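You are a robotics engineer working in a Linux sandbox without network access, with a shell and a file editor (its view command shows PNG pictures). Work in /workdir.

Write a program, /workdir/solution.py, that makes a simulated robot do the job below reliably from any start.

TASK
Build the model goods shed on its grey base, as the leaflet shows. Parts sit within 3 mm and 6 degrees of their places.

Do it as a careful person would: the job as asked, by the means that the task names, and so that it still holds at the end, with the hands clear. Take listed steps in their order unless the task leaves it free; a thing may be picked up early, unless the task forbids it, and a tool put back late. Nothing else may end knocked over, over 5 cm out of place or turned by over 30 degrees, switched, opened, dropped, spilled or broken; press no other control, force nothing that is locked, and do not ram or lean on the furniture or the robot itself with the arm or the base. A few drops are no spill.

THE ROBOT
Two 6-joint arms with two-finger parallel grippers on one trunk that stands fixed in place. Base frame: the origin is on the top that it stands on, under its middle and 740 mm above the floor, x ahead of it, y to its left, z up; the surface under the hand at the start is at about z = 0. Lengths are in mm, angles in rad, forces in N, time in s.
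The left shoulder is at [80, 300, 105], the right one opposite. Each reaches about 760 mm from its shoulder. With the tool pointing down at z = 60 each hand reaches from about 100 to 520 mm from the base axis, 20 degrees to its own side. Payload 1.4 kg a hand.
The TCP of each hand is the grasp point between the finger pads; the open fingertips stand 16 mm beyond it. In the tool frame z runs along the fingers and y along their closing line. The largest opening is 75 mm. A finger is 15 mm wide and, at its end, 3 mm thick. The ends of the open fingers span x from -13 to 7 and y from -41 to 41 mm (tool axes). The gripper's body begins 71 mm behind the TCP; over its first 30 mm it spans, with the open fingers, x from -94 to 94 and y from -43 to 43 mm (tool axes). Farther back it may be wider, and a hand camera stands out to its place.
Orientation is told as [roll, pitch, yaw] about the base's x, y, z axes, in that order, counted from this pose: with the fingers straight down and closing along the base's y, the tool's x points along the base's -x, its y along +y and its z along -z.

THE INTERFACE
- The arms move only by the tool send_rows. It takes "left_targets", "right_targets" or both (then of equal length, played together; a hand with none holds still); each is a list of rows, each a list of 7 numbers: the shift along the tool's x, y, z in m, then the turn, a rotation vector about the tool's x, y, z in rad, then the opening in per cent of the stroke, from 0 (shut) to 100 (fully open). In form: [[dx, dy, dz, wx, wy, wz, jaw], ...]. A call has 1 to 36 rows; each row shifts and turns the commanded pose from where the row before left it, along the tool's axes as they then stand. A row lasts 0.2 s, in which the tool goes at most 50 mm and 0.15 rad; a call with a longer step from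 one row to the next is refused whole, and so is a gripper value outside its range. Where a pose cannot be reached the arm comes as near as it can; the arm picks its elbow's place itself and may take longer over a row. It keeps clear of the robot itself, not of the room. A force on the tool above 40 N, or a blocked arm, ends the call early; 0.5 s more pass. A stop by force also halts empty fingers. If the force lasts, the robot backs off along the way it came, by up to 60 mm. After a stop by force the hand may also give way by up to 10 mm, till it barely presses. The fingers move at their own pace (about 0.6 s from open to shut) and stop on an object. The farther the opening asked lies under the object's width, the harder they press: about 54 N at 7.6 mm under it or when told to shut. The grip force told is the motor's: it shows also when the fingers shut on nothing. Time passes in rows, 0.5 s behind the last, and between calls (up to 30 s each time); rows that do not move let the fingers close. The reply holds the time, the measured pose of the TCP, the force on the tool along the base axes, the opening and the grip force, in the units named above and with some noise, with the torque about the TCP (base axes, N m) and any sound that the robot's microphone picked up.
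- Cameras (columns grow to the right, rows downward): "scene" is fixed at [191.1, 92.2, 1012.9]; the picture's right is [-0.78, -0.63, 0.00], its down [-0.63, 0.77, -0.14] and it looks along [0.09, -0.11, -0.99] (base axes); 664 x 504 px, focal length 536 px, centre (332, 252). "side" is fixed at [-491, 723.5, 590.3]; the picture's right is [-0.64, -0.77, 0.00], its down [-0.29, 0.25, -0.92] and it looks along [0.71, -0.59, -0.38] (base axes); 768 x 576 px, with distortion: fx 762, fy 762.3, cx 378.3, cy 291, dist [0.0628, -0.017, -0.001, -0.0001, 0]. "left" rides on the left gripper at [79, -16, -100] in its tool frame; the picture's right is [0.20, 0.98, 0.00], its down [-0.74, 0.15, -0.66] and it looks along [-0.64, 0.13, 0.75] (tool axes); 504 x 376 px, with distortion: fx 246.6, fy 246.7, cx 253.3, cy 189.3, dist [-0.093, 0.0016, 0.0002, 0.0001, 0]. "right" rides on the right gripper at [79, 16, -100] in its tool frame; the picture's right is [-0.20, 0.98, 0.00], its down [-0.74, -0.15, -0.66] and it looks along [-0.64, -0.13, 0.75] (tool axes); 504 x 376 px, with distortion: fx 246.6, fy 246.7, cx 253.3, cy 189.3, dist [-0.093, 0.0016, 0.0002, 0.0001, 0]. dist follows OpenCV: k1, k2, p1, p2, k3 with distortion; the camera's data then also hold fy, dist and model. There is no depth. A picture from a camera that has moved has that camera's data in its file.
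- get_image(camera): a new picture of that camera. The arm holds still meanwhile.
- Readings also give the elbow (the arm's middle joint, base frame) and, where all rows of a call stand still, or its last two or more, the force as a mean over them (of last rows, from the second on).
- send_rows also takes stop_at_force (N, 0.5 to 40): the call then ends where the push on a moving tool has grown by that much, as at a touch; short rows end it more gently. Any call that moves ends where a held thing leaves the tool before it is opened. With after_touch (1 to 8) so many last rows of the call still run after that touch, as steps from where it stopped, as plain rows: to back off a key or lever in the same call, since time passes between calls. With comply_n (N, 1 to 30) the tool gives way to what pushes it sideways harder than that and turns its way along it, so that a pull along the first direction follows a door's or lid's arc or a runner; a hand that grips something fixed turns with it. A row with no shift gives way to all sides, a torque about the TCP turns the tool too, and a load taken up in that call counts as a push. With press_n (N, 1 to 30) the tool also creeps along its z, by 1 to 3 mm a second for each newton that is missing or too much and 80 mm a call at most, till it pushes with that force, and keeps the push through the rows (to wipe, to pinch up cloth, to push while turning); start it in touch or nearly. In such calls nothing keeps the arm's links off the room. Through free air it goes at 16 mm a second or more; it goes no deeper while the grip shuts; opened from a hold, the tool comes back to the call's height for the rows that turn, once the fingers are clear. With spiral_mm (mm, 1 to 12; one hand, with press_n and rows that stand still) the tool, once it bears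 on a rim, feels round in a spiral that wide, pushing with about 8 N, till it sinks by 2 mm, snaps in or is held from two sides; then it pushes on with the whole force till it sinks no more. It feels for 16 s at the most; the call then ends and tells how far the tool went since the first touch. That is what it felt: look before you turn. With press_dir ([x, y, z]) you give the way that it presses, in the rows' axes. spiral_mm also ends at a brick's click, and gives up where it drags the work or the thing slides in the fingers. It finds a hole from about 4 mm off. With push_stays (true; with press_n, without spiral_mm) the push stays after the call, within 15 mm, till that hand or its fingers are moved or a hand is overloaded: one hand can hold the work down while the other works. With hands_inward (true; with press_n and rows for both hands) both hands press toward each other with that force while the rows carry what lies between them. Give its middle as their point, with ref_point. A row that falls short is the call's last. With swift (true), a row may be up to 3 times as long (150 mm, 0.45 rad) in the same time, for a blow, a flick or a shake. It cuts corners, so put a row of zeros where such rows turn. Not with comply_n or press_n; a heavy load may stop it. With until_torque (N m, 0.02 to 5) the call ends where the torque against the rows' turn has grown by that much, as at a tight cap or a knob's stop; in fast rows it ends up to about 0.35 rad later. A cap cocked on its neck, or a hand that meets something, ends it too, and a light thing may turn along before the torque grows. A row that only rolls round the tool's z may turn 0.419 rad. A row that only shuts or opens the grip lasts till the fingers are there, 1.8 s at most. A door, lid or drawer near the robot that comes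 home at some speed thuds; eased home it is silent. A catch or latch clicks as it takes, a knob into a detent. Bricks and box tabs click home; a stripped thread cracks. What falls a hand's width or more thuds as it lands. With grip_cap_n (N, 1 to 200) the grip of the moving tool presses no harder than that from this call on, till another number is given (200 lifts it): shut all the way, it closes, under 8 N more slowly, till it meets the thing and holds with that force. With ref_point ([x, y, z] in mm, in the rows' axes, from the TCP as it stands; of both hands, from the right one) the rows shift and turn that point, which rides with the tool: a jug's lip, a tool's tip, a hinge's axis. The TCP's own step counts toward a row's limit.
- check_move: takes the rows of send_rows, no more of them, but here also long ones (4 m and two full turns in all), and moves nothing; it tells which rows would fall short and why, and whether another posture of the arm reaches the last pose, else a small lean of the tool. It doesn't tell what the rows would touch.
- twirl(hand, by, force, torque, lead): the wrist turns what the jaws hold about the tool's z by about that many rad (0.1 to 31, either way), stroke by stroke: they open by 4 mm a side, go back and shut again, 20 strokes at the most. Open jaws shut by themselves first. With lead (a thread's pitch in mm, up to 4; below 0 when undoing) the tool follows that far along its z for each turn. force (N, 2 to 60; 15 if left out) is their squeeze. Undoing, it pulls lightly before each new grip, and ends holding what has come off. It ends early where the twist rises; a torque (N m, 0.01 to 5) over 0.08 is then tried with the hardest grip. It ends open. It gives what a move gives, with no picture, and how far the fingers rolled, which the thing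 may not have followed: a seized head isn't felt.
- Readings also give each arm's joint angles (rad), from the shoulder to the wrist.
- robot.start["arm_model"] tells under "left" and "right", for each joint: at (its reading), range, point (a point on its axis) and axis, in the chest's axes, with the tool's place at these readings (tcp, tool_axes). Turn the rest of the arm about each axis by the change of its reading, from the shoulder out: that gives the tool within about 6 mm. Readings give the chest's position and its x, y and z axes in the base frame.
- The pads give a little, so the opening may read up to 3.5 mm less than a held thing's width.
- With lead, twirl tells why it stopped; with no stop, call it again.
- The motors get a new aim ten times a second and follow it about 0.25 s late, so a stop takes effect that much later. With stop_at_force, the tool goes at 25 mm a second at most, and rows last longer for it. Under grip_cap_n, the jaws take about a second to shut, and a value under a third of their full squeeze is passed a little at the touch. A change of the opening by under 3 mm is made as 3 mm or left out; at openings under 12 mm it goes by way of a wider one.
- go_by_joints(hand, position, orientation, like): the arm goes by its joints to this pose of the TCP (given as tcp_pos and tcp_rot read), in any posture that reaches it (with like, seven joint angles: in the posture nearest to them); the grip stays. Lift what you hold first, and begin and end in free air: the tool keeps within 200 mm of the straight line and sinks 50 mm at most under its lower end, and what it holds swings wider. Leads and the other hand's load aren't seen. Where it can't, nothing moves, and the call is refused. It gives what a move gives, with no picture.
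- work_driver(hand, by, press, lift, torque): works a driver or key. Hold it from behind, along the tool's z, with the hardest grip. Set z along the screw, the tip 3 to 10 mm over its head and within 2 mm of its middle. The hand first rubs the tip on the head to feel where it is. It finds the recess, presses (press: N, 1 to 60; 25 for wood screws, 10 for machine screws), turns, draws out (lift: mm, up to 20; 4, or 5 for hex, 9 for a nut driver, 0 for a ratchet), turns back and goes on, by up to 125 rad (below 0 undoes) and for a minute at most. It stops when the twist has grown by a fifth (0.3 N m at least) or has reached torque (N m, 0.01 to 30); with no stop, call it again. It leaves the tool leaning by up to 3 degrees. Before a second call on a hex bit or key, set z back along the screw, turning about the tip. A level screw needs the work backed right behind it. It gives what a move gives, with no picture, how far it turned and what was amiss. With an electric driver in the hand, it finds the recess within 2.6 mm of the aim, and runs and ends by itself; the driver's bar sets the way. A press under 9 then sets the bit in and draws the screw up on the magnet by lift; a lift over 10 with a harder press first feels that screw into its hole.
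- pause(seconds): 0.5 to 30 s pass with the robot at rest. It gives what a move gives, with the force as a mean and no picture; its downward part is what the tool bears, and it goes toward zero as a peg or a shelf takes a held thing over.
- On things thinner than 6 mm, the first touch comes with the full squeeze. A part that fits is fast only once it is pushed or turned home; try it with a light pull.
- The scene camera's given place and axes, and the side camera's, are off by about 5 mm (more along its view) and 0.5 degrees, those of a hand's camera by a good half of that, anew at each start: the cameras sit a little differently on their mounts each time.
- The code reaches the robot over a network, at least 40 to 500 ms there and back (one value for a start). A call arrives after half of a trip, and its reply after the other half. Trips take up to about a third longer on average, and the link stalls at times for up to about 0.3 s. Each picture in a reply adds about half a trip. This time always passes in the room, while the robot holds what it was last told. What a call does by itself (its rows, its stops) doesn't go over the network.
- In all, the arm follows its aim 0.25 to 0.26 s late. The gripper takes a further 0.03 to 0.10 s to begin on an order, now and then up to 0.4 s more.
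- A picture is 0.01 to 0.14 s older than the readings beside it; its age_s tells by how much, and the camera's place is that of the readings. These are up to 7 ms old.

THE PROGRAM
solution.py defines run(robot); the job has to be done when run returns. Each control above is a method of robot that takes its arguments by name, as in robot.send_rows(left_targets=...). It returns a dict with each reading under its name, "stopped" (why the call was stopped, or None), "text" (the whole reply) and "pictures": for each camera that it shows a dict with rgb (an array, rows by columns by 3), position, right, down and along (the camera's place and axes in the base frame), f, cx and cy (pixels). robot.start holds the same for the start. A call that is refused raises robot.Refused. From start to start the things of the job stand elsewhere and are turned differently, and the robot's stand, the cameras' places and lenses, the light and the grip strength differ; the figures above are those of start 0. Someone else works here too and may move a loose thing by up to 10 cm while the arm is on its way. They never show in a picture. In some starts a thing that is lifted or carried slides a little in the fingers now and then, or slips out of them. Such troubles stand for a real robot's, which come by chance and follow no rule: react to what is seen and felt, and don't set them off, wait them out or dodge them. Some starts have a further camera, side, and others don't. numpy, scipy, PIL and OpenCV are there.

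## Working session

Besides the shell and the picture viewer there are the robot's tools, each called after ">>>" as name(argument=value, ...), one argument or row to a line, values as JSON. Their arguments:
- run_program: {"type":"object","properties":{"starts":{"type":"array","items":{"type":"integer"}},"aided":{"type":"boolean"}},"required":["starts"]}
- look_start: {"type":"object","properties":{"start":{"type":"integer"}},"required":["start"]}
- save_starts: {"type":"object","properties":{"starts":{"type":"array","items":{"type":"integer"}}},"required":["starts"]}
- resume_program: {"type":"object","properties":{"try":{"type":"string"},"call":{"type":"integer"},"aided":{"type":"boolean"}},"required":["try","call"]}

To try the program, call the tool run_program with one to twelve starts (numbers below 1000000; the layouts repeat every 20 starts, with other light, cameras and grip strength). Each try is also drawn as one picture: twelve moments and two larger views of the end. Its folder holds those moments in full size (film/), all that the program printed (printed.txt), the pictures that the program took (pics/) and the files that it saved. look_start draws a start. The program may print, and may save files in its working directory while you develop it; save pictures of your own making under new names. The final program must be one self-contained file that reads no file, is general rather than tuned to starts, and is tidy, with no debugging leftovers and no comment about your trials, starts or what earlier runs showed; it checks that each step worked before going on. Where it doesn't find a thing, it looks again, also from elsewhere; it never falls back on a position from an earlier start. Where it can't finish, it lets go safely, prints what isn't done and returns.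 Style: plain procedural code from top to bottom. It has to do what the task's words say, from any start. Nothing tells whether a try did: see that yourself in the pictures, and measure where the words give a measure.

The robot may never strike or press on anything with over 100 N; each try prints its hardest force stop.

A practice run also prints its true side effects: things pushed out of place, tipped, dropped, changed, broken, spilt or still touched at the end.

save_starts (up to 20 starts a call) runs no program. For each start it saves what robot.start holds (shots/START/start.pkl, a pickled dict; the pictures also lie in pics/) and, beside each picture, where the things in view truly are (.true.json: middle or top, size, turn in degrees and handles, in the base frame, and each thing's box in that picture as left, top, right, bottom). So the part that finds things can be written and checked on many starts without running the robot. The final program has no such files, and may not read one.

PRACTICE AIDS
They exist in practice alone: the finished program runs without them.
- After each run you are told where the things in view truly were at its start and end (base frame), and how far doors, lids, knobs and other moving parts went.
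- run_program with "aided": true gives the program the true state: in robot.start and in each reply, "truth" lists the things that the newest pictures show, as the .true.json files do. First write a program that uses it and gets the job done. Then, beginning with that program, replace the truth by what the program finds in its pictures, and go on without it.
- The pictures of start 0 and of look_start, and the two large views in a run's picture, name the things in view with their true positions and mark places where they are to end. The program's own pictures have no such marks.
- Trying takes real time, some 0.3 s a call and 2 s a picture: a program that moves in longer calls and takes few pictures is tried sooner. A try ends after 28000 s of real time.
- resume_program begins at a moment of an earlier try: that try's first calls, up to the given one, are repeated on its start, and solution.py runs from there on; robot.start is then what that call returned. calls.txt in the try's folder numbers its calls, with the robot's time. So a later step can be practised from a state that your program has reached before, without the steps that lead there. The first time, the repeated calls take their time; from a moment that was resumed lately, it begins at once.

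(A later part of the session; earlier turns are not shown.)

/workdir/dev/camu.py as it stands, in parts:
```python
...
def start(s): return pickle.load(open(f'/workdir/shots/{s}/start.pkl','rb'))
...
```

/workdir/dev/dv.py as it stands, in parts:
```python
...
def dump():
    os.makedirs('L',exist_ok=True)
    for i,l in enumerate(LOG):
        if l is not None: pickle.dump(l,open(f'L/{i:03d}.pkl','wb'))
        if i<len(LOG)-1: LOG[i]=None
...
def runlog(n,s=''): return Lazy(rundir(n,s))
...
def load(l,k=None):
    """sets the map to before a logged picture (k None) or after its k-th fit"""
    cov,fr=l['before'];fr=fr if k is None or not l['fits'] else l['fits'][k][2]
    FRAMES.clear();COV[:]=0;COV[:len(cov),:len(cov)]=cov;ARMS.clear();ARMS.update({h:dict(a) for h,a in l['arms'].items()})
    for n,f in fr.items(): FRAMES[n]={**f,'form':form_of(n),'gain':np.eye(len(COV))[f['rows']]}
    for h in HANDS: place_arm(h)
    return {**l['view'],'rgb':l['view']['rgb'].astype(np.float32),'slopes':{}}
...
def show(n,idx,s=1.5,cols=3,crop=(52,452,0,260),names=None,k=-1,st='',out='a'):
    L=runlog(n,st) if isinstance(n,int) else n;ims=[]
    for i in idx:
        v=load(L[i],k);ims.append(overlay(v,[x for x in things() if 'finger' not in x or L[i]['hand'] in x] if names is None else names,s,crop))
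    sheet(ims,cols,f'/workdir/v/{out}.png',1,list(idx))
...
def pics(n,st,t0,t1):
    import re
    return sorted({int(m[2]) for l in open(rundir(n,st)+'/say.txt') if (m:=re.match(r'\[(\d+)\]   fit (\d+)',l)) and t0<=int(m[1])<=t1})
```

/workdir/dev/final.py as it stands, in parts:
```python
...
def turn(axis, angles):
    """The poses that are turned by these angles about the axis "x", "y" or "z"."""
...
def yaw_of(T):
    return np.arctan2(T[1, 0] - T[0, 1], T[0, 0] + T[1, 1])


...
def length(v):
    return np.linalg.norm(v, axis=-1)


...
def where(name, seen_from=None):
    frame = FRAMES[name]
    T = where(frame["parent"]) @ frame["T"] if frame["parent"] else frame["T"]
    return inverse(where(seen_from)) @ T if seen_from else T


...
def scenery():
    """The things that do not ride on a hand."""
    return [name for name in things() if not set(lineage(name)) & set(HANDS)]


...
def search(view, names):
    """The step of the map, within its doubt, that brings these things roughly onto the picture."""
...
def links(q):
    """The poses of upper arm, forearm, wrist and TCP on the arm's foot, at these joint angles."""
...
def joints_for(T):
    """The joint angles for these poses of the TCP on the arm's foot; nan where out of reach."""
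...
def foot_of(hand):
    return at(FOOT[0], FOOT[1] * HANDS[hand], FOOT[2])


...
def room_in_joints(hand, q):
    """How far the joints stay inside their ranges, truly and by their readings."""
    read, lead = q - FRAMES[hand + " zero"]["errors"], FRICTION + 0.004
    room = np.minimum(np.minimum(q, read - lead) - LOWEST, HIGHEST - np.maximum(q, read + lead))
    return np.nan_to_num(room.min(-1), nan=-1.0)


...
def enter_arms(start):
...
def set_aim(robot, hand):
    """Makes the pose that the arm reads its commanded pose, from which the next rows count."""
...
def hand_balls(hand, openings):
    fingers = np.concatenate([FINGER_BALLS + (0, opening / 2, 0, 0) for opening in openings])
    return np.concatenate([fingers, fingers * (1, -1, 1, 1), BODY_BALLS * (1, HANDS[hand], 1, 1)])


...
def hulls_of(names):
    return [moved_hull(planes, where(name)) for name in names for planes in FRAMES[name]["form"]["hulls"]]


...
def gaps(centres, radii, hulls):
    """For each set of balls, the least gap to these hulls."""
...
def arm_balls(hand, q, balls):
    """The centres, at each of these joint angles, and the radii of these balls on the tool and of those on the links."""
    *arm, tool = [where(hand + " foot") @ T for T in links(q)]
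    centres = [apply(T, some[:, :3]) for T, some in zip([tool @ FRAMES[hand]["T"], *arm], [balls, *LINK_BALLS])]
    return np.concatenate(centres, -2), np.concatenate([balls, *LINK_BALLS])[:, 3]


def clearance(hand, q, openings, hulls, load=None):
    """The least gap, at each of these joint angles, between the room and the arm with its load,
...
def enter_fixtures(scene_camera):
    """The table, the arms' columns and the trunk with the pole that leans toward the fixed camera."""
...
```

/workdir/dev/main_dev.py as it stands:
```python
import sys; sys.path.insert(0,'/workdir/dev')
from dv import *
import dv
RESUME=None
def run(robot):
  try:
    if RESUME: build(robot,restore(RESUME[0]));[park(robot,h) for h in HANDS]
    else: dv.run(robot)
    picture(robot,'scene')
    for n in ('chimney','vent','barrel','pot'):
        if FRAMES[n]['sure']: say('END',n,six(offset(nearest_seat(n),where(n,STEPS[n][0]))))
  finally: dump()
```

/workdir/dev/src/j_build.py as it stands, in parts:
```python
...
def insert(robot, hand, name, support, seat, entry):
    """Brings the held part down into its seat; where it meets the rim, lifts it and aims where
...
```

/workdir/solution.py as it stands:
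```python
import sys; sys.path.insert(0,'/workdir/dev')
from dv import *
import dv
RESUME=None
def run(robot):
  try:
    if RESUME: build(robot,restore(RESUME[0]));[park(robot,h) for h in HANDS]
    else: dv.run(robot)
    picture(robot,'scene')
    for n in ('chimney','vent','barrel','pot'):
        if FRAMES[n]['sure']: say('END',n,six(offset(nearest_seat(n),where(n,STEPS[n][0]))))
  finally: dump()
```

```bash
cd /workdir/runs; grep -n -v -e '  fit' -e 'grip shares' -e ' route' -e 'pass_through' 028_start2003/say.txt | awk '/STEP barrel/{c++} c==1' | head -24 | cut -c1-190; cd ../dev; cat t13.py; cat t15.py
```

```text
1250:[1324] STEP barrel right 0.34 tilt 50 [-4.43  5.28 27.79] 21.4 0.75 base [ 85.  -36.   12.2] 0
1251:[1324] plan_move barrel -> True 1.7s
1257:[1340]   approach 30 [-1.64 -3.15  0.34  0.6  -0.09 -0.2 ] [0.41 0.56 0.26 0.27 0.27 1.44]
1259:[1343]   approach 30 [-1.35  0.8  -0.74 -0.12 -0.28  0.05] [0.38 0.51 0.25 0.27 0.27 1.38]
1260:[1343]   approach 0 [21.53  0.86 18.69 -0.12 -0.28  0.05] [0.38 0.51 0.25 0.27 0.27 1.38]
1262:[1346]   approach 0 [ 2.51 -2.03  0.7   0.31 -0.11 -0.72] [0.49 0.69 0.43 0.28 0.28 1.38]
1264:[1349]   approach 0 [ 2.46 -1.64  0.66  0.19 -0.11 -0.4 ] [0.51 0.73 0.41 0.29 0.29 1.38]
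1266:[1351]   approach 0 [ 2.33 -1.47  0.49  0.16 -0.11 -0.43] [0.48 0.71 0.36 0.29 0.29 1.38]
1267:[1354]   opening 20.6 21.4
1268:[1354]   grip [ 2.96 -0.02  0.25  0.   -0.04 -0.01] [0.75 0.15 0.91 0.3  0.37 0.4 ]
1269:[1358] take right barrel -> True 33.8s
1270:[1358]   carry barrel [ 96. 321.  77.  48.] 1
1272:[1365]   carry barrel [55. 55. 48. 48.] -2
1283:[1369]   seen True [ 1.56  0.65 32.59  0.68 -0.67 -0.27] [0.44 0.65 0.29] grip [ 2.35  0.01  0.1  -0.03 -0.04  0.02]
1292:[1373]   seen True [ 3.36 -0.94 24.68  0.29 -0.83 -0.01] [0.41 0.63 0.29] grip [ 2.3   0.02  0.03 -0.05 -0.06  0.02]
1293:[1375]   lowered, by readings [ 2.79 -1.1  24.38  0.33 -0.8  -0.13] [0. 0.]
1302:[1377]   seen True [ 3.33 -0.89 24.34  0.32 -0.85  0.  ] [0.41 0.64 0.28] grip [ 2.25  0.03  0.02 -0.06 -0.11  0.04]
1311:[1383]   seen True [ 1.13 -1.29 24.54 -0.51 -0.75  0.01] [0.41 0.64 0.29] grip [ 2.13  0.05 -0.29 -0.09 -0.16  0.05]
1312:[1385]   lowered, by readings [ 0.21 -1.86 24.49 -0.68 -0.55 -0.01] [-1.33  0.36]
1321:[1387]   seen True [ 0.6  -1.44 24.46 -0.65 -0.55  0.14] [0.39 0.62 0.28] grip [ 2.18  0.07 -0.44 -0.1  -0.16  0.04]
1330:[1392]   seen True [ 0.52 -1.29 24.2  -0.62 -0.59  0.15] [0.4  0.64 0.3 ] grip [ 2.19  0.08 -0.46 -0.13 -0.21  0.08]
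1331:[1394]   lowered, by readings [-0.54 -1.82 24.12 -0.62 -0.59 -0.16] [-1.57  0.93]
1340:[1396]   seen True [ 0.41 -1.17 24.06 -0.53 -0.58  0.17] [0.4  0.62 0.29] grip [ 2.25  0.1  -0.49 -0.15 -0.18  0.09]
1349:[1403]   seen True [ 0.25 -1.03 23.81 -0.51 -0.53  0.16] [0.41 0.63 0.31] grip [ 2.3   0.12 -0.57 -0.17 -0.19  0.1 ]
from dv import *
import dv
def ov(L,i):
    a=load(L[i]);seq=[a,None];b=load(L[i+1]);dv.fixed_view=lambda r,h:b
    return overview(None,a)
if __name__=='__main__':
  ims=[]
  for st,i,name in (('10001',41,'post 3'),('11002',20,'post 2'),('15009',13,'vent')):
    L=runlog(27,st);v=ov(L,i);FRAMES[name]['absent']=True
    c=clue(v,name);b=c['better'].max(0)
    ims+=[(255*(v['rgb']/255)**.7).astype(np.uint8),cv2.applyColorMap(np.clip(b*200,0,255).astype(np.uint8),cv2.COLORMAP_HOT)[...,::-1]]
  sheet(ims,2,'/workdir/v/a.png',1,list(range(6)))
from dv import *
import re
n,st,t0,t1=int(sys.argv[1]),sys.argv[2],int(sys.argv[3]),int(sys.argv[4]);L=runlog(n,st)
pics=sorted({int(m[2]) for l in open(rundir(n,st)+'/say.txt') if (m:=re.match(r'\[(\d+)\]   fit (\d+)',l)) and t0<=int(m[1])<=t1})
np.set_printoptions(precision=0,linewidth=220,sign=' ')
for i in pics:
    l=L[i];a=l['arms'][l['hand']];f=lambda x:' '.join(f'{v*1000:4.0f}' for v in x)
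    print(i,'read',f(a['read']),'| aim-read',f(a['aim']-a['read']),'| side',''.join('-0+'[int(s)+1] for s in a['side']),'| band',f(a['band'][:4]),'| bias',f(a['bias'][:4]))
```

```bash
cd /workdir/dev; cat > t18.py <<'E'
from dv import *
L=runlog(28,'2003');ii=pics(28,'2003',1369,1378);print(ii)
v=load(L[ii[-1]],-1);enter_fixtures(np.array([191,92,1013.]))
h='right';print(where('base')[:3,3],yaw_of(where('base'))/DEG,where(h)[:3,:].round(2),ARMS[h]['q'],room_in_joints(h,ARMS[h]['q']),ARMS[h]['aim']-ARMS[h]['read'])
c,r=arm_balls(h,ARMS[h]['q'],hand_balls(h,[21]))
for n in scenery():
    g=np.array([gaps(c[k:k+1],r[k:k+1],hulls_of([n])) for k in range(len(c))])
    if g.min()<40: print(n,g.min().round(1),g.argmin(),len(c),c[g.argmin()].round(),r[g.argmin()])
show(L,[ii[0],ii[-1]],s=1.3,cols=2,crop=None)
E
OMP_NUM_THREADS=1 python t18.py; ls ../runs/028_start2003/film
```

```text
[148, 149, 150]
[247.07 -40.27  -0.15] -111.6980308575438 [[  -0.25   -0.93    0.28  179.83]
 [  -0.59    0.37    0.72 -107.98]
 [  -0.77    0.01   -0.64   65.94]] [ 0.81 -0.8   2.75  0.36  0.31  0.23] 0.28879385486074005 [ 0.  0. -0. -0. -0.  0.]
post 5 7.6 39 107 [ 196. -101.   59.] 2.0
post 6 38.1 71 107 [ 191. -143.  118.] 11.950226244343892
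window 1 39.9 70 107 [ 195. -132.  131.] 11.950226244343892
window 2 20.6 0 107 [173. -92.  60.] 2.0
gable 2 12.6 39 107 [ 196. -101.   59.] 2.0
base 33.0 41 107 [ 194. -106.   53.] 2.0
roof 3.2 6 107 [172. -95.  76.] 2.1907407407407407
beam 13.2 54 107 [ 196. -109.   97.] 4.009049773755656
chimney 26.4 54 107 [ 196. -109.   97.] 4.009049773755656
00_0s.png
01_66s.png
02_130s.png
03_190s.png
04_270s.png
05_377s.png
06_591s.png
07_812s.png
08_1006s.png
09_1182s.png
10_1332s.png
11_1424s.png
```

View /workdir/v/a.png

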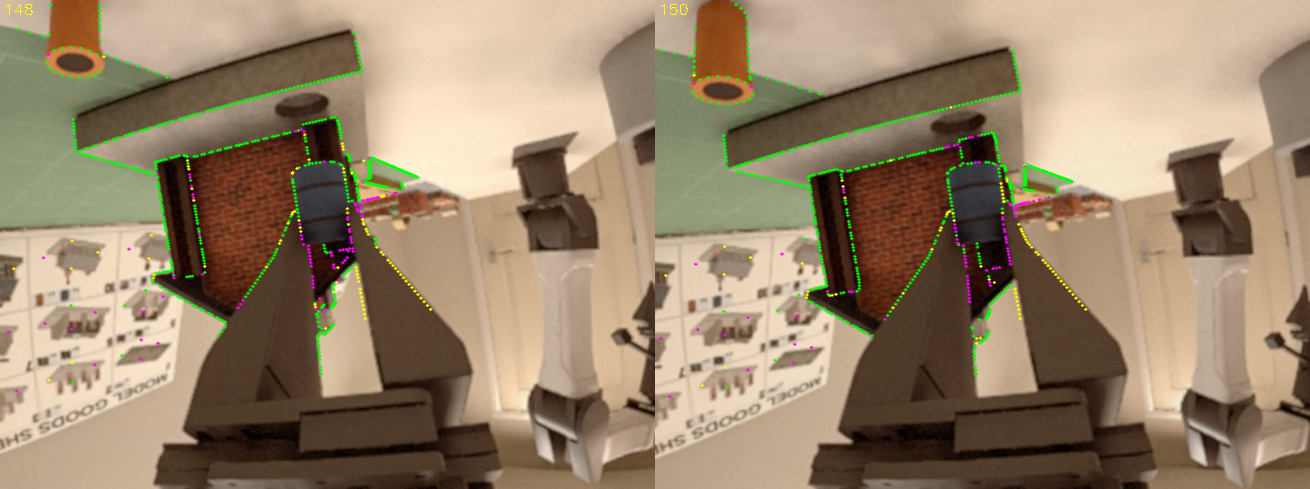

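```bash
cd /workdir/dev; cat > main_chk.py <<'E'
import sys; sys.path.insert(0,'/workdir/dev')
from dv import *
import dv
def run(robot):
    enter_arms(robot.start);enter_fixtures(robot.start['pictures']['scene']['position'])
    h='right';set_aim(robot,h)
    def ask(q):
        path=np.linspace(ARMS[h]['aim'],q,9);path[1:-1,1]-=0.25*np.sin(np.linspace(0,np.pi,9))[1:-1]
        T=links(path)[3];rows=[[*(s*(.001,.001,.001,1,1,1)).tolist(),30.] for s in map(offset,T,T[1:])]
        try: return robot.check_move(right_targets=rows)['text']
        except robot.Refused as e: return 'REF '+str(e)
    q0=np.array([0.81,-0.8,2.75,0.36,0.31,0.23]);T0=links(q0)[3]
    for dz in (20,0,-10,-25): print(dz,ask(joints_for(at(z=dz)@T0))[:420])
    out=[];rng=np.random.default_rng(0)
    while len(out)<400:
        T=at(rng.uniform(90,300),0,rng.uniform(-95,60))@turn('z',rng.uniform(-np.pi,np.pi) if rng.random()<.5 else rng.normal(0,.5))@turn('y',rng.uniform(-65,40)*DEG)@DOWN
        T=turn('z',rng.uniform(-.3,1.5))@T;q=joints_for(T)
        if room_in_joints(h,q)<0.03: continue
        c,r=arm_balls(h,q,hand_balls(h,[22]));n=len(hand_balls(h,[22]))
        col=gaps(c[:n],r[:n],FIXTURES['columns']);own=clearance(h,q,[22],[]);tr=gaps(c,r,FIXTURES['trunk']);tb=gaps(c,r,FIXTURES['table'])
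        if tb<0 or min(col,own,tr)>70 or min(col,own,tr)<-15: continue
        out.append((q,col,own,tr,ask(q)))
    pickle.dump(out,open('chk.pkl','wb'))
E
cp main_chk.py ../solution.py
```

```text
(no output)
```

>>> run_program(
  starts=[0],
)

```text
start 0: the program ran to its end; ended at 71 s after 405 calls; force stops 0; side effects: none; picture: runs/029_start0/film.png
truly, at the start (base frame, mm): goods shed base middle [387.0, -42.0, 10.0], turned 100.0 degrees; grooved timber post middle [260.0, -227.0, 41.0], turned -90.0 degrees; grooved timber post middle [260.0, -275.0, 41.0], turned -90.0 degrees; grooved timber post middle [260.0, -323.0, 41.0], turned -90.0 degrees; grooved timber post middle [310.0, -227.0, 41.0], turned -90.0 degrees; grooved timber post middle [310.0, -275.0, 41.0], turned -90.0 degrees; grooved timber post middle [310.0, -323.0, 41.0], turned -90.0 degrees; door panel middle [261.0, 127.0, 35.0], turned -90.0 degrees; window panel middle [307.0, 127.0, 35.0], turned -90.0 degrees; window panel middle [353.0, 127.0, 35.0], turned -90.0 degrees; plain brick panel middle [399.0, 127.0, 35.0], turned -90.0 degrees; plastered partition middle [261.0, 217.0, 50.0], turned -90.0 degrees; brick gable middle [330.0, 217.0, 50.0], turned -90.0 degrees; brick gable middle [400.0, 217.0, 50.0], turned -90.0 degrees; ridge beam middle [136.0, 150.0, 8.0], turned 77.0 degrees; slate roof middle [436.0, -303.0, 26.0], turned -77.0 degrees
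truly, at the end (base frame, mm): goods shed base middle [387.0, -42.0, 10.0], turned 100.0 degrees; grooved timber post middle [260.0, -227.0, 41.0], turned -90.0 degrees; grooved timber post middle [260.0, -275.0, 41.0], turned -90.0 degrees; grooved timber post middle [260.0, -323.0, 41.0], turned -90.0 degrees; grooved timber post middle [310.0, -227.0, 41.0], turned -90.0 degrees; grooved timber post middle [310.0, -275.0, 41.0], turned -90.0 degrees; grooved timber post middle [310.0, -323.0, 41.0], turned -90.0 degrees; door panel middle [261.0, 127.0, 35.0], turned -90.0 degrees; window panel middle [307.0, 127.0, 35.0], turned -90.0 degrees; window panel middle [353.0, 127.0, 35.0], turned -90.0 degrees; plain brick panel middle [399.0, 127.0, 35.0], turned -90.0 degrees; plastered partition middle [261.0, 217.0, 50.0], turned -90.0 degrees; brick gable middle [330.0, 217.0, 50.0], turned -90.0 degrees; brick gable middle [400.0, 217.0, 50.0], turned -90.0 degrees; ridge beam middle [136.0, 150.0, 8.0], turned 77.0 degrees; slate roof middle [436.0, -303.0, 26.0], turned -77.0 degrees
20 every row is in reach
0 every row is in reach
-10 right hand would fall short: row 8 (row 8: the arm would meet the robot's body; short by 7.0 mm and 0.017 rad; no clear posture reaches the last pose from here; it does with the tool turned by [-0.227, -0.035, -0.14] rad about the base axes)
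-25 right hand would fall short: row 8 (row 8: the arm would meet the robot's body; short by 14.0 mm and 0.035 rad; no clear posture reaches the last pose from here; it does with the tool turned by [-0.244, 0.105, 0.0] rad about the base axes)
```

```bash
cd /workdir/dev; cp main_dev.py ../solution.py; cat > t19.py <<'E'
from dv import *
import re
out=pickle.load(open('/workdir/runs/029_start0/chk.pkl','rb'))
load(runlog(28,'2003')[0]);enter_fixtures(np.array([191,92,1013.]));h='right'
put('right foot',foot_of(h),np.zeros((6,6)));FRAMES[h]['T']=np.eye(4)
rows=[]
for q,col,own,tr,t in out:
    m=re.search(r'row (\d+): ([^;]*); short by ([\d.]+) mm',t)
    c,r=arm_balls(h,q,hand_balls(h,[22]));n=len(hand_balls(h,[22]))
    g=np.array([gaps(c[k:k+1],r[k:k+1],FIXTURES['columns']) for k in range(n)])
    rows.append((col,own,tr,int(m[1]) if m else 0,float(m[3]) if m else 0,m[2] if m else 'ok',n-g.argmin(),*c[g.argmin()]))
import collections;print(collections.Counter((r[3],r[5]) for r in rows))
for k,nm in enumerate(('col','own','tr')):
    for lo in range(-15,70,8):
        s=[r for r in rows if lo<=r[k]<lo+8 and r[k]==min(r[:3])];print(nm,lo,len(s),sum('body' in r[5] for r in s),end=' | ')
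    print()
for r in sorted(rows,key=lambda r:-min(r[:3])):
    if 'body' in r[5] and min(r[:3])>10: print(np.round(r[:5]),np.round(r[6:]))
E
OMP_NUM_THREADS=1 python t19.py | head -50
```

```text
Counter({(0, 'ok'): 345, (8, "the arm would meet the robot's body"): 46, (7, "the arm would meet the robot's body"): 7, (6, "the arm would meet the robot's body"): 2})
col -15 13 13 | col -7 24 17 | col 1 21 13 | col 9 15 4 | col 17 18 2 | col 25 21 0 | col 33 19 0 | col 41 23 0 | col 49 23 0 | col 57 13 0 | col 65 12 0 | 
own -15 8 2 | own -7 12 1 | own 1 9 0 | own 9 9 0 | own 17 18 0 | own 25 11 0 | own 33 7 0 | own 41 6 0 | own 49 5 0 | own 57 9 0 | own 65 10 0 | 
tr -15 12 1 | tr -7 8 0 | tr 1 9 2 | tr 9 13 0 | tr 17 11 0 | tr 25 8 0 | tr 33 9 0 | tr 41 12 0 | tr 49 7 0 | tr 57 4 0 | tr 65 1 0 | 
[ 25.  72. 121.   8.   9.] [  12.  142. -237.  114.]
[23. 70. 86.  8. 30.] [  12.   98. -208.  120.]
[ 16.  45. 179.   8.  15.] [  10.  142. -340.   96.]
[14. 50. 82.  8.  6.] [  13.  127. -239.  165.]
[13. 53. 69.  8. 14.] [  16.  140. -264.  148.]
[ 12.  53. 129.   8.  13.] [   1.  104. -371.   55.]
```

```bash
cd /workdir/dev; cat >> t19.py <<'E'
print()
for zc in (90,115,140):
    d=[]
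    for (q,*_),r0 in zip(out,rows):
        c,r=arm_balls(h,q,hand_balls(h,[22]));n=len(hand_balls(h,[22]));b=slice(n-len(BODY_BALLS),n)
        d.append(((length(c[b]-(60,-300,zc))-r[b]).min(),'body' in r0[5],min(r0[:3])))
    d=np.array(d);d=d[d[:,2]>2];print(zc,[(lo,int(((d[:,0]>=lo)&(d[:,0]<lo+6)).sum()),int(d[(d[:,0]>=lo)&(d[:,0]<lo+6),1].sum())) for lo in range(60,120,6)],d[d[:,1]>0,0].max())
E
OMP_NUM_THREADS=1 python t19.py | tail -3; grep -v -e '  fit' -e 'grip shares' -e ' route' -e 'pass_through' ../runs/028_start2006/say.txt | awk '/STEP beam/{c++} c>=1' | head -42 | cut -c1-170
```

```text
90 [(60, 7, 4), (66, 9, 4), (72, 7, 1), (78, 14, 3), (84, 8, 3), (90, 18, 1), (96, 14, 0), (102, 18, 0), (108, 23, 1), (114, 16, 0)] 123.6783675333192
115 [(60, 11, 5), (66, 16, 5), (72, 9, 1), (78, 13, 2), (84, 18, 0), (90, 17, 0), (96, 16, 0), (102, 21, 0), (108, 17, 1), (114, 20, 0)] 120.35535448684917
140 [(60, 8, 3), (66, 13, 6), (72, 16, 1), (78, 17, 1), (84, 24, 1), (90, 14, 0), (96, 20, 1), (102, 25, 0), (108, 19, 0), (114, 21, 0)] 129.86114207979057
[1569] STEP beam left 0.0 tilt 40 [-76.68   0.    17.84] 10 0.51 base [-10.   0.  98.] 0
[1569] plan_move beam -> True 0.2s
[1572]   approach 25 [-1.8  -3.6  -1.37  0.49 -0.47 -0.02] [0.64 0.29 0.54 0.27 0.2  0.2 ]
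[1574]   approach 25 [-2.1  -2.7  -1.1   0.24 -0.53  0.04] [0.65 0.26 0.5  0.28 0.2  0.18]
[1574]   approach 0 [13.96 -2.76 18.38  0.24 -0.53  0.04] [0.65 0.26 0.5  0.28 0.2  0.18]
[1577]   approach 0 [ 0.37 -0.79  0.02  0.01 -0.08  0.02] [0.46 0.27 0.4  0.22 0.15 0.17]
[1581]   opening 9.0 10
[1581]   grip [ 0.9  -0.    0.18 -0.   -0.04  0.  ] [0.35 0.15 0.53 0.3  0.25 0.4 ]
[1584] take left beam -> True 15.8s
[1584]   carry beam [ 97. 323. 132. 140.] -1
[1594]   seen True [-1.24 -0.35 39.72  0.05  0.37 -0.13] [0.5  0.5  0.59] grip [ 0.89  0.    0.15 -0.01 -0.05 -0.02]
[1599]   seen True [-1.63 -0.59 17.09  0.12  0.12  0.08] [0.53 0.5  0.55] grip [ 0.58 -0.02 -0.26  0.   -0.12 -0.03]
[1605]   lowered, by readings [ 1.82  0.27  6.97 -0.01 -0.82  0.02] [0. 0.]
[1607]   seen True [ 1.14  0.46  7.81  0.   -1.04 -0.16] [0.57 0.47 0.59] grip [ 0.55  0.   -0.35 -0.02 -0.13 -0.04]
[1616]   seen True [-2.61  0.47 13.2  -0.04  0.4   0.54] [0.67 0.48 0.73] grip [ 0.51 -0.01 -0.37 -0.02 -0.14 -0.06]
[1621]   lowered, by readings [ 0.98 -0.15  7.2   0.46 -0.12  0.12] [-0.46 -0.43]
[1623]   seen True [ 1.23 -0.2   7.08  0.3  -0.32 -0.09] [0.7  0.45 0.72] grip [ 0.5  -0.01 -0.44 -0.03 -0.19 -0.1 ]
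[1631]   lowered, by readings [ 3.96 -0.32  8.01 -0.01 -1.89 -0.44] [-0.46 -0.43]
[1633]   seen True [ 4.52 -0.49  8.54 -0.05 -1.97 -0.61] [0.73 0.45 0.75] grip [ 0.49 -0.02 -0.39 -0.01 -0.16 -0.1 ]
[1645]   seen True [-1.98 -0.73 16.97 -0.09 -0.13  0.23] [0.79 0.45 0.87] grip [ 0.43 -0.03 -0.51 -0.01 -0.18 -0.11]
[1650]   lowered, by readings [ 3.31  2.33 13.27  0.97 -1.54 -0.39] [-2.26 -0.34]
[1652]   seen True [ 3.57  2.45 14.32  1.08 -1.77 -0.32] [0.8  0.45 0.88] grip [ 0.41 -0.04 -0.43 -0.   -0.17 -0.12]
[1662]   seen True [-3.82 -1.9  14.65 -0.11  0.39 -0.05] [0.86 0.46 0.99] grip [ 0.38 -0.04 -0.44  0.   -0.18 -0.13]
[1667]   lowered, by readings [-1.62 -1.12  5.5   0.07 -0.35 -0.14] [-2.5  -1.42]
[1669]   seen True [-1.76 -0.75  5.65  0.07 -0.39 -0.12] [0.86 0.46 0.99] grip [ 0.38 -0.04 -0.44  0.   -0.18 -0.13]
[1676]   lowered, by readings [ 1.03  0.4   4.74  0.39 -1.24  0.01] [-2.5  -1.42]
[1678]   seen True [ 1.38  0.73  4.58  0.3  -1.21 -0.07] [0.87 0.46 0.93] grip [ 0.35 -0.03 -0.36  0.01 -0.09 -0.1 ]
[1690]   lowered, by readings [ 1.72  1.08  4.51  0.37 -1.31 -0.06] [-2.5  -1.42]
[1692]   seen True [ 1.73  0.72  4.69  0.48 -1.26 -0.09] [0.88 0.46 0.92] grip [ 0.3  -0.03 -0.33  0.02 -0.03 -0.07]
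[1692] TAPS beam 4
[1692] insert left beam base -> True 108.1s
[1711]   share beam 0.41
[1711] spot beam -> False 0.1s
[1711]   seated? beam False [ 1.8   0.92  5.07  0.67 -1.27  0.1 ] [1.35 1.13 1.57 1.27 1.4  1.26]
[1711] viewpoint -> right 0.2s
[1725]   share beam 0.78
[1725] spot beam -> True 0.2s
[1725] inspect beam -> True 14.2s
[1725] locate beam -> True 14.2s
[1725] STEP beam right 0.67 tilt 9 [27.65 -0.   16.86] 10 0.68 base [-10.   0.  98.] 0
[1725] plan_move beam -> True 0.4s
[1732]   share beam 0.55
```

```bash
cd /workdir/runs; python - <<'E'
import glob,re,collections
d=collections.defaultdict(list);e=collections.defaultdict(list)
for f in sorted(glob.glob('028*/say.txt')):
    felt=seen=None
    for l in open(f):
        n=lambda s:[float(x) for x in re.search(r'\[([^\]]*)\]',s)[1].split()]
        if 'lowered' in l: felt=n(l.split('readings')[1])
        if ' seen ' in l: seen=n(l.split('seen')[1])
        if 'TAPS' in l: k=l.split('TAPS ')[1].split()[0];d[k].append(round(max(felt[2],seen[2]),1))
        if 'seated? roof' in l or 'seated? beam' in l: e[l.split()[2]].append((f[9:13],round(seen[0],1),round(n(l.split('seated?')[1])[0],1)))
for k,v in d.items(): v=sorted(v);print(k,v[0],v[len(v)//2],v[-6:])
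for k,v in e.items(): print(k,v)
E
cd ../dev; cat plan2.py
```

```text
post -1.9 1.4 [2.1, 2.1, 2.2, 2.4, 2.5, 3.0]
partition 0.3 0.6 [0.6, 0.6, 0.6, 1.4, 1.4, 1.4]
gable -0.3 0.4 [0.6, 0.7, 0.8, 0.9, 1.0, 9.1]
plain -0.5 0.1 [0.1, 0.1, 0.3, 0.4, 0.8, 1.5]
window -0.8 0.0 [0.2, 0.2, 0.4, 0.5, 0.7, 2.0]
door -0.4 0.3 [0.2, 0.3, 0.3, 0.4, 0.8, 1.0]
beam -0.0 0.9 [0.8, 0.9, 1.3, 1.3, 1.8, 4.7]
roof 0.4 0.9 [0.9, 0.9, 0.9, 0.9, 2.1, 2.3]
chimney 0.1 1.2 [0.5, 0.7, 1.2, 1.8, 2.8, 3.0]
vent -0.6 1.2 [0.4, 0.6, 1.2, 1.7, 2.2, 2.3]
barrel -3.5 -0.8 [-1.2, -0.8, -0.8, -0.2, -0.0, 2.0]
pot -0.5 -0.1 [-0.2, -0.2, -0.1, 0.1, 0.4, 1.6]
beam [('2000', -0.7, 0.6), ('2001', -0.3, -1.4), ('2002', 1.2, 0.5), ('2003', 0.0, -0.3), ('2004', -1.3, -1.6), ('2006', 1.7, 1.8), ('2006', 1.7, -3.0), ('2006', 1.7, -0.4), ('2007', 0.2, 1.0), ('2008', 1.3, 1.3), ('2009', 0.6, 0.2)]
roof [('2000', -1.6, -1.3), ('2000', -0.8, -1.3), ('2001', -0.7, -0.5), ('2002', 1.4, 1.4), ('2002', -1.5, 0.1), ('2003', 1.3, 0.6), ('2004', 0.8, 0.7), ('2007', 1.2, 1.3), ('2008', -1.1, -1.1), ('2009', 0.6, 235.9), ('2009', -2.9, -2.1)]
from plan import *
W=[0]
def s2(*a):
    if a[0]=='STEP': W[0]=a[3]
dv.say=s2;rng=np.random.default_rng(int(sys.argv[1]))
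for name in sys.argv[2:]:
  out=[];t=time.time()
  for rep in range(6):
    s=int(rng.integers(20));world(s);goal=STEPS[name]
    for n,g in STEPS.items():
        if n==name: break
        put(n,g[1],np.zeros((6,6)),g[0])
    A,B=where(name)[:2,3],pose_of(goal)[:2,3];form=FRAMES[name]['form'];hulls=obstacles(None,[name,'mat'])[1:]
    while True:
        p=A+(B-A)*rng.random()+rng.normal(0,50,2);T=at(*p,yaw=rng.uniform(-3.14,3.14))@turn('x',rng.choice([-1,1])*(131 if name=='roof' else 90)*DEG)
        P=form['skin'][:,:3];T[2,3]=.7-apply(T,P)[:,2].min()
        if gaps(apply(T,P),0,hulls)>0: break
    put(name,T,np.zeros((6,6)));o=f'{s}:'
    for k in range(4):
        m=plan_move(name,goal)
        if not m: o+='*';break
        h,g,wd,pl=m;o+=f"{h[0]}{round(np.arcsin(-(where(name)@g)[2,0])/DEG/10):d}/{W[0]:.2f}"
        put(name,pl[1],np.zeros((6,6)),pl[0])
        if pl[0]==goal[0]: break
        o+='>'+('R' if pl[0] else 'L' if lean_of(pl[1])>1 else 'T' if lean_of(pl[1])>.2 else 'U')+'>'
        if name in TIPS and .2<lean_of(pl[1]): put(name,at(*pl[1][:2,3],yaw=yaw_of(pl[1])),np.zeros((6,6)))
    out.append(o)
  print(name,'  '.join(out),round(time.time()-t),flush=True)
```

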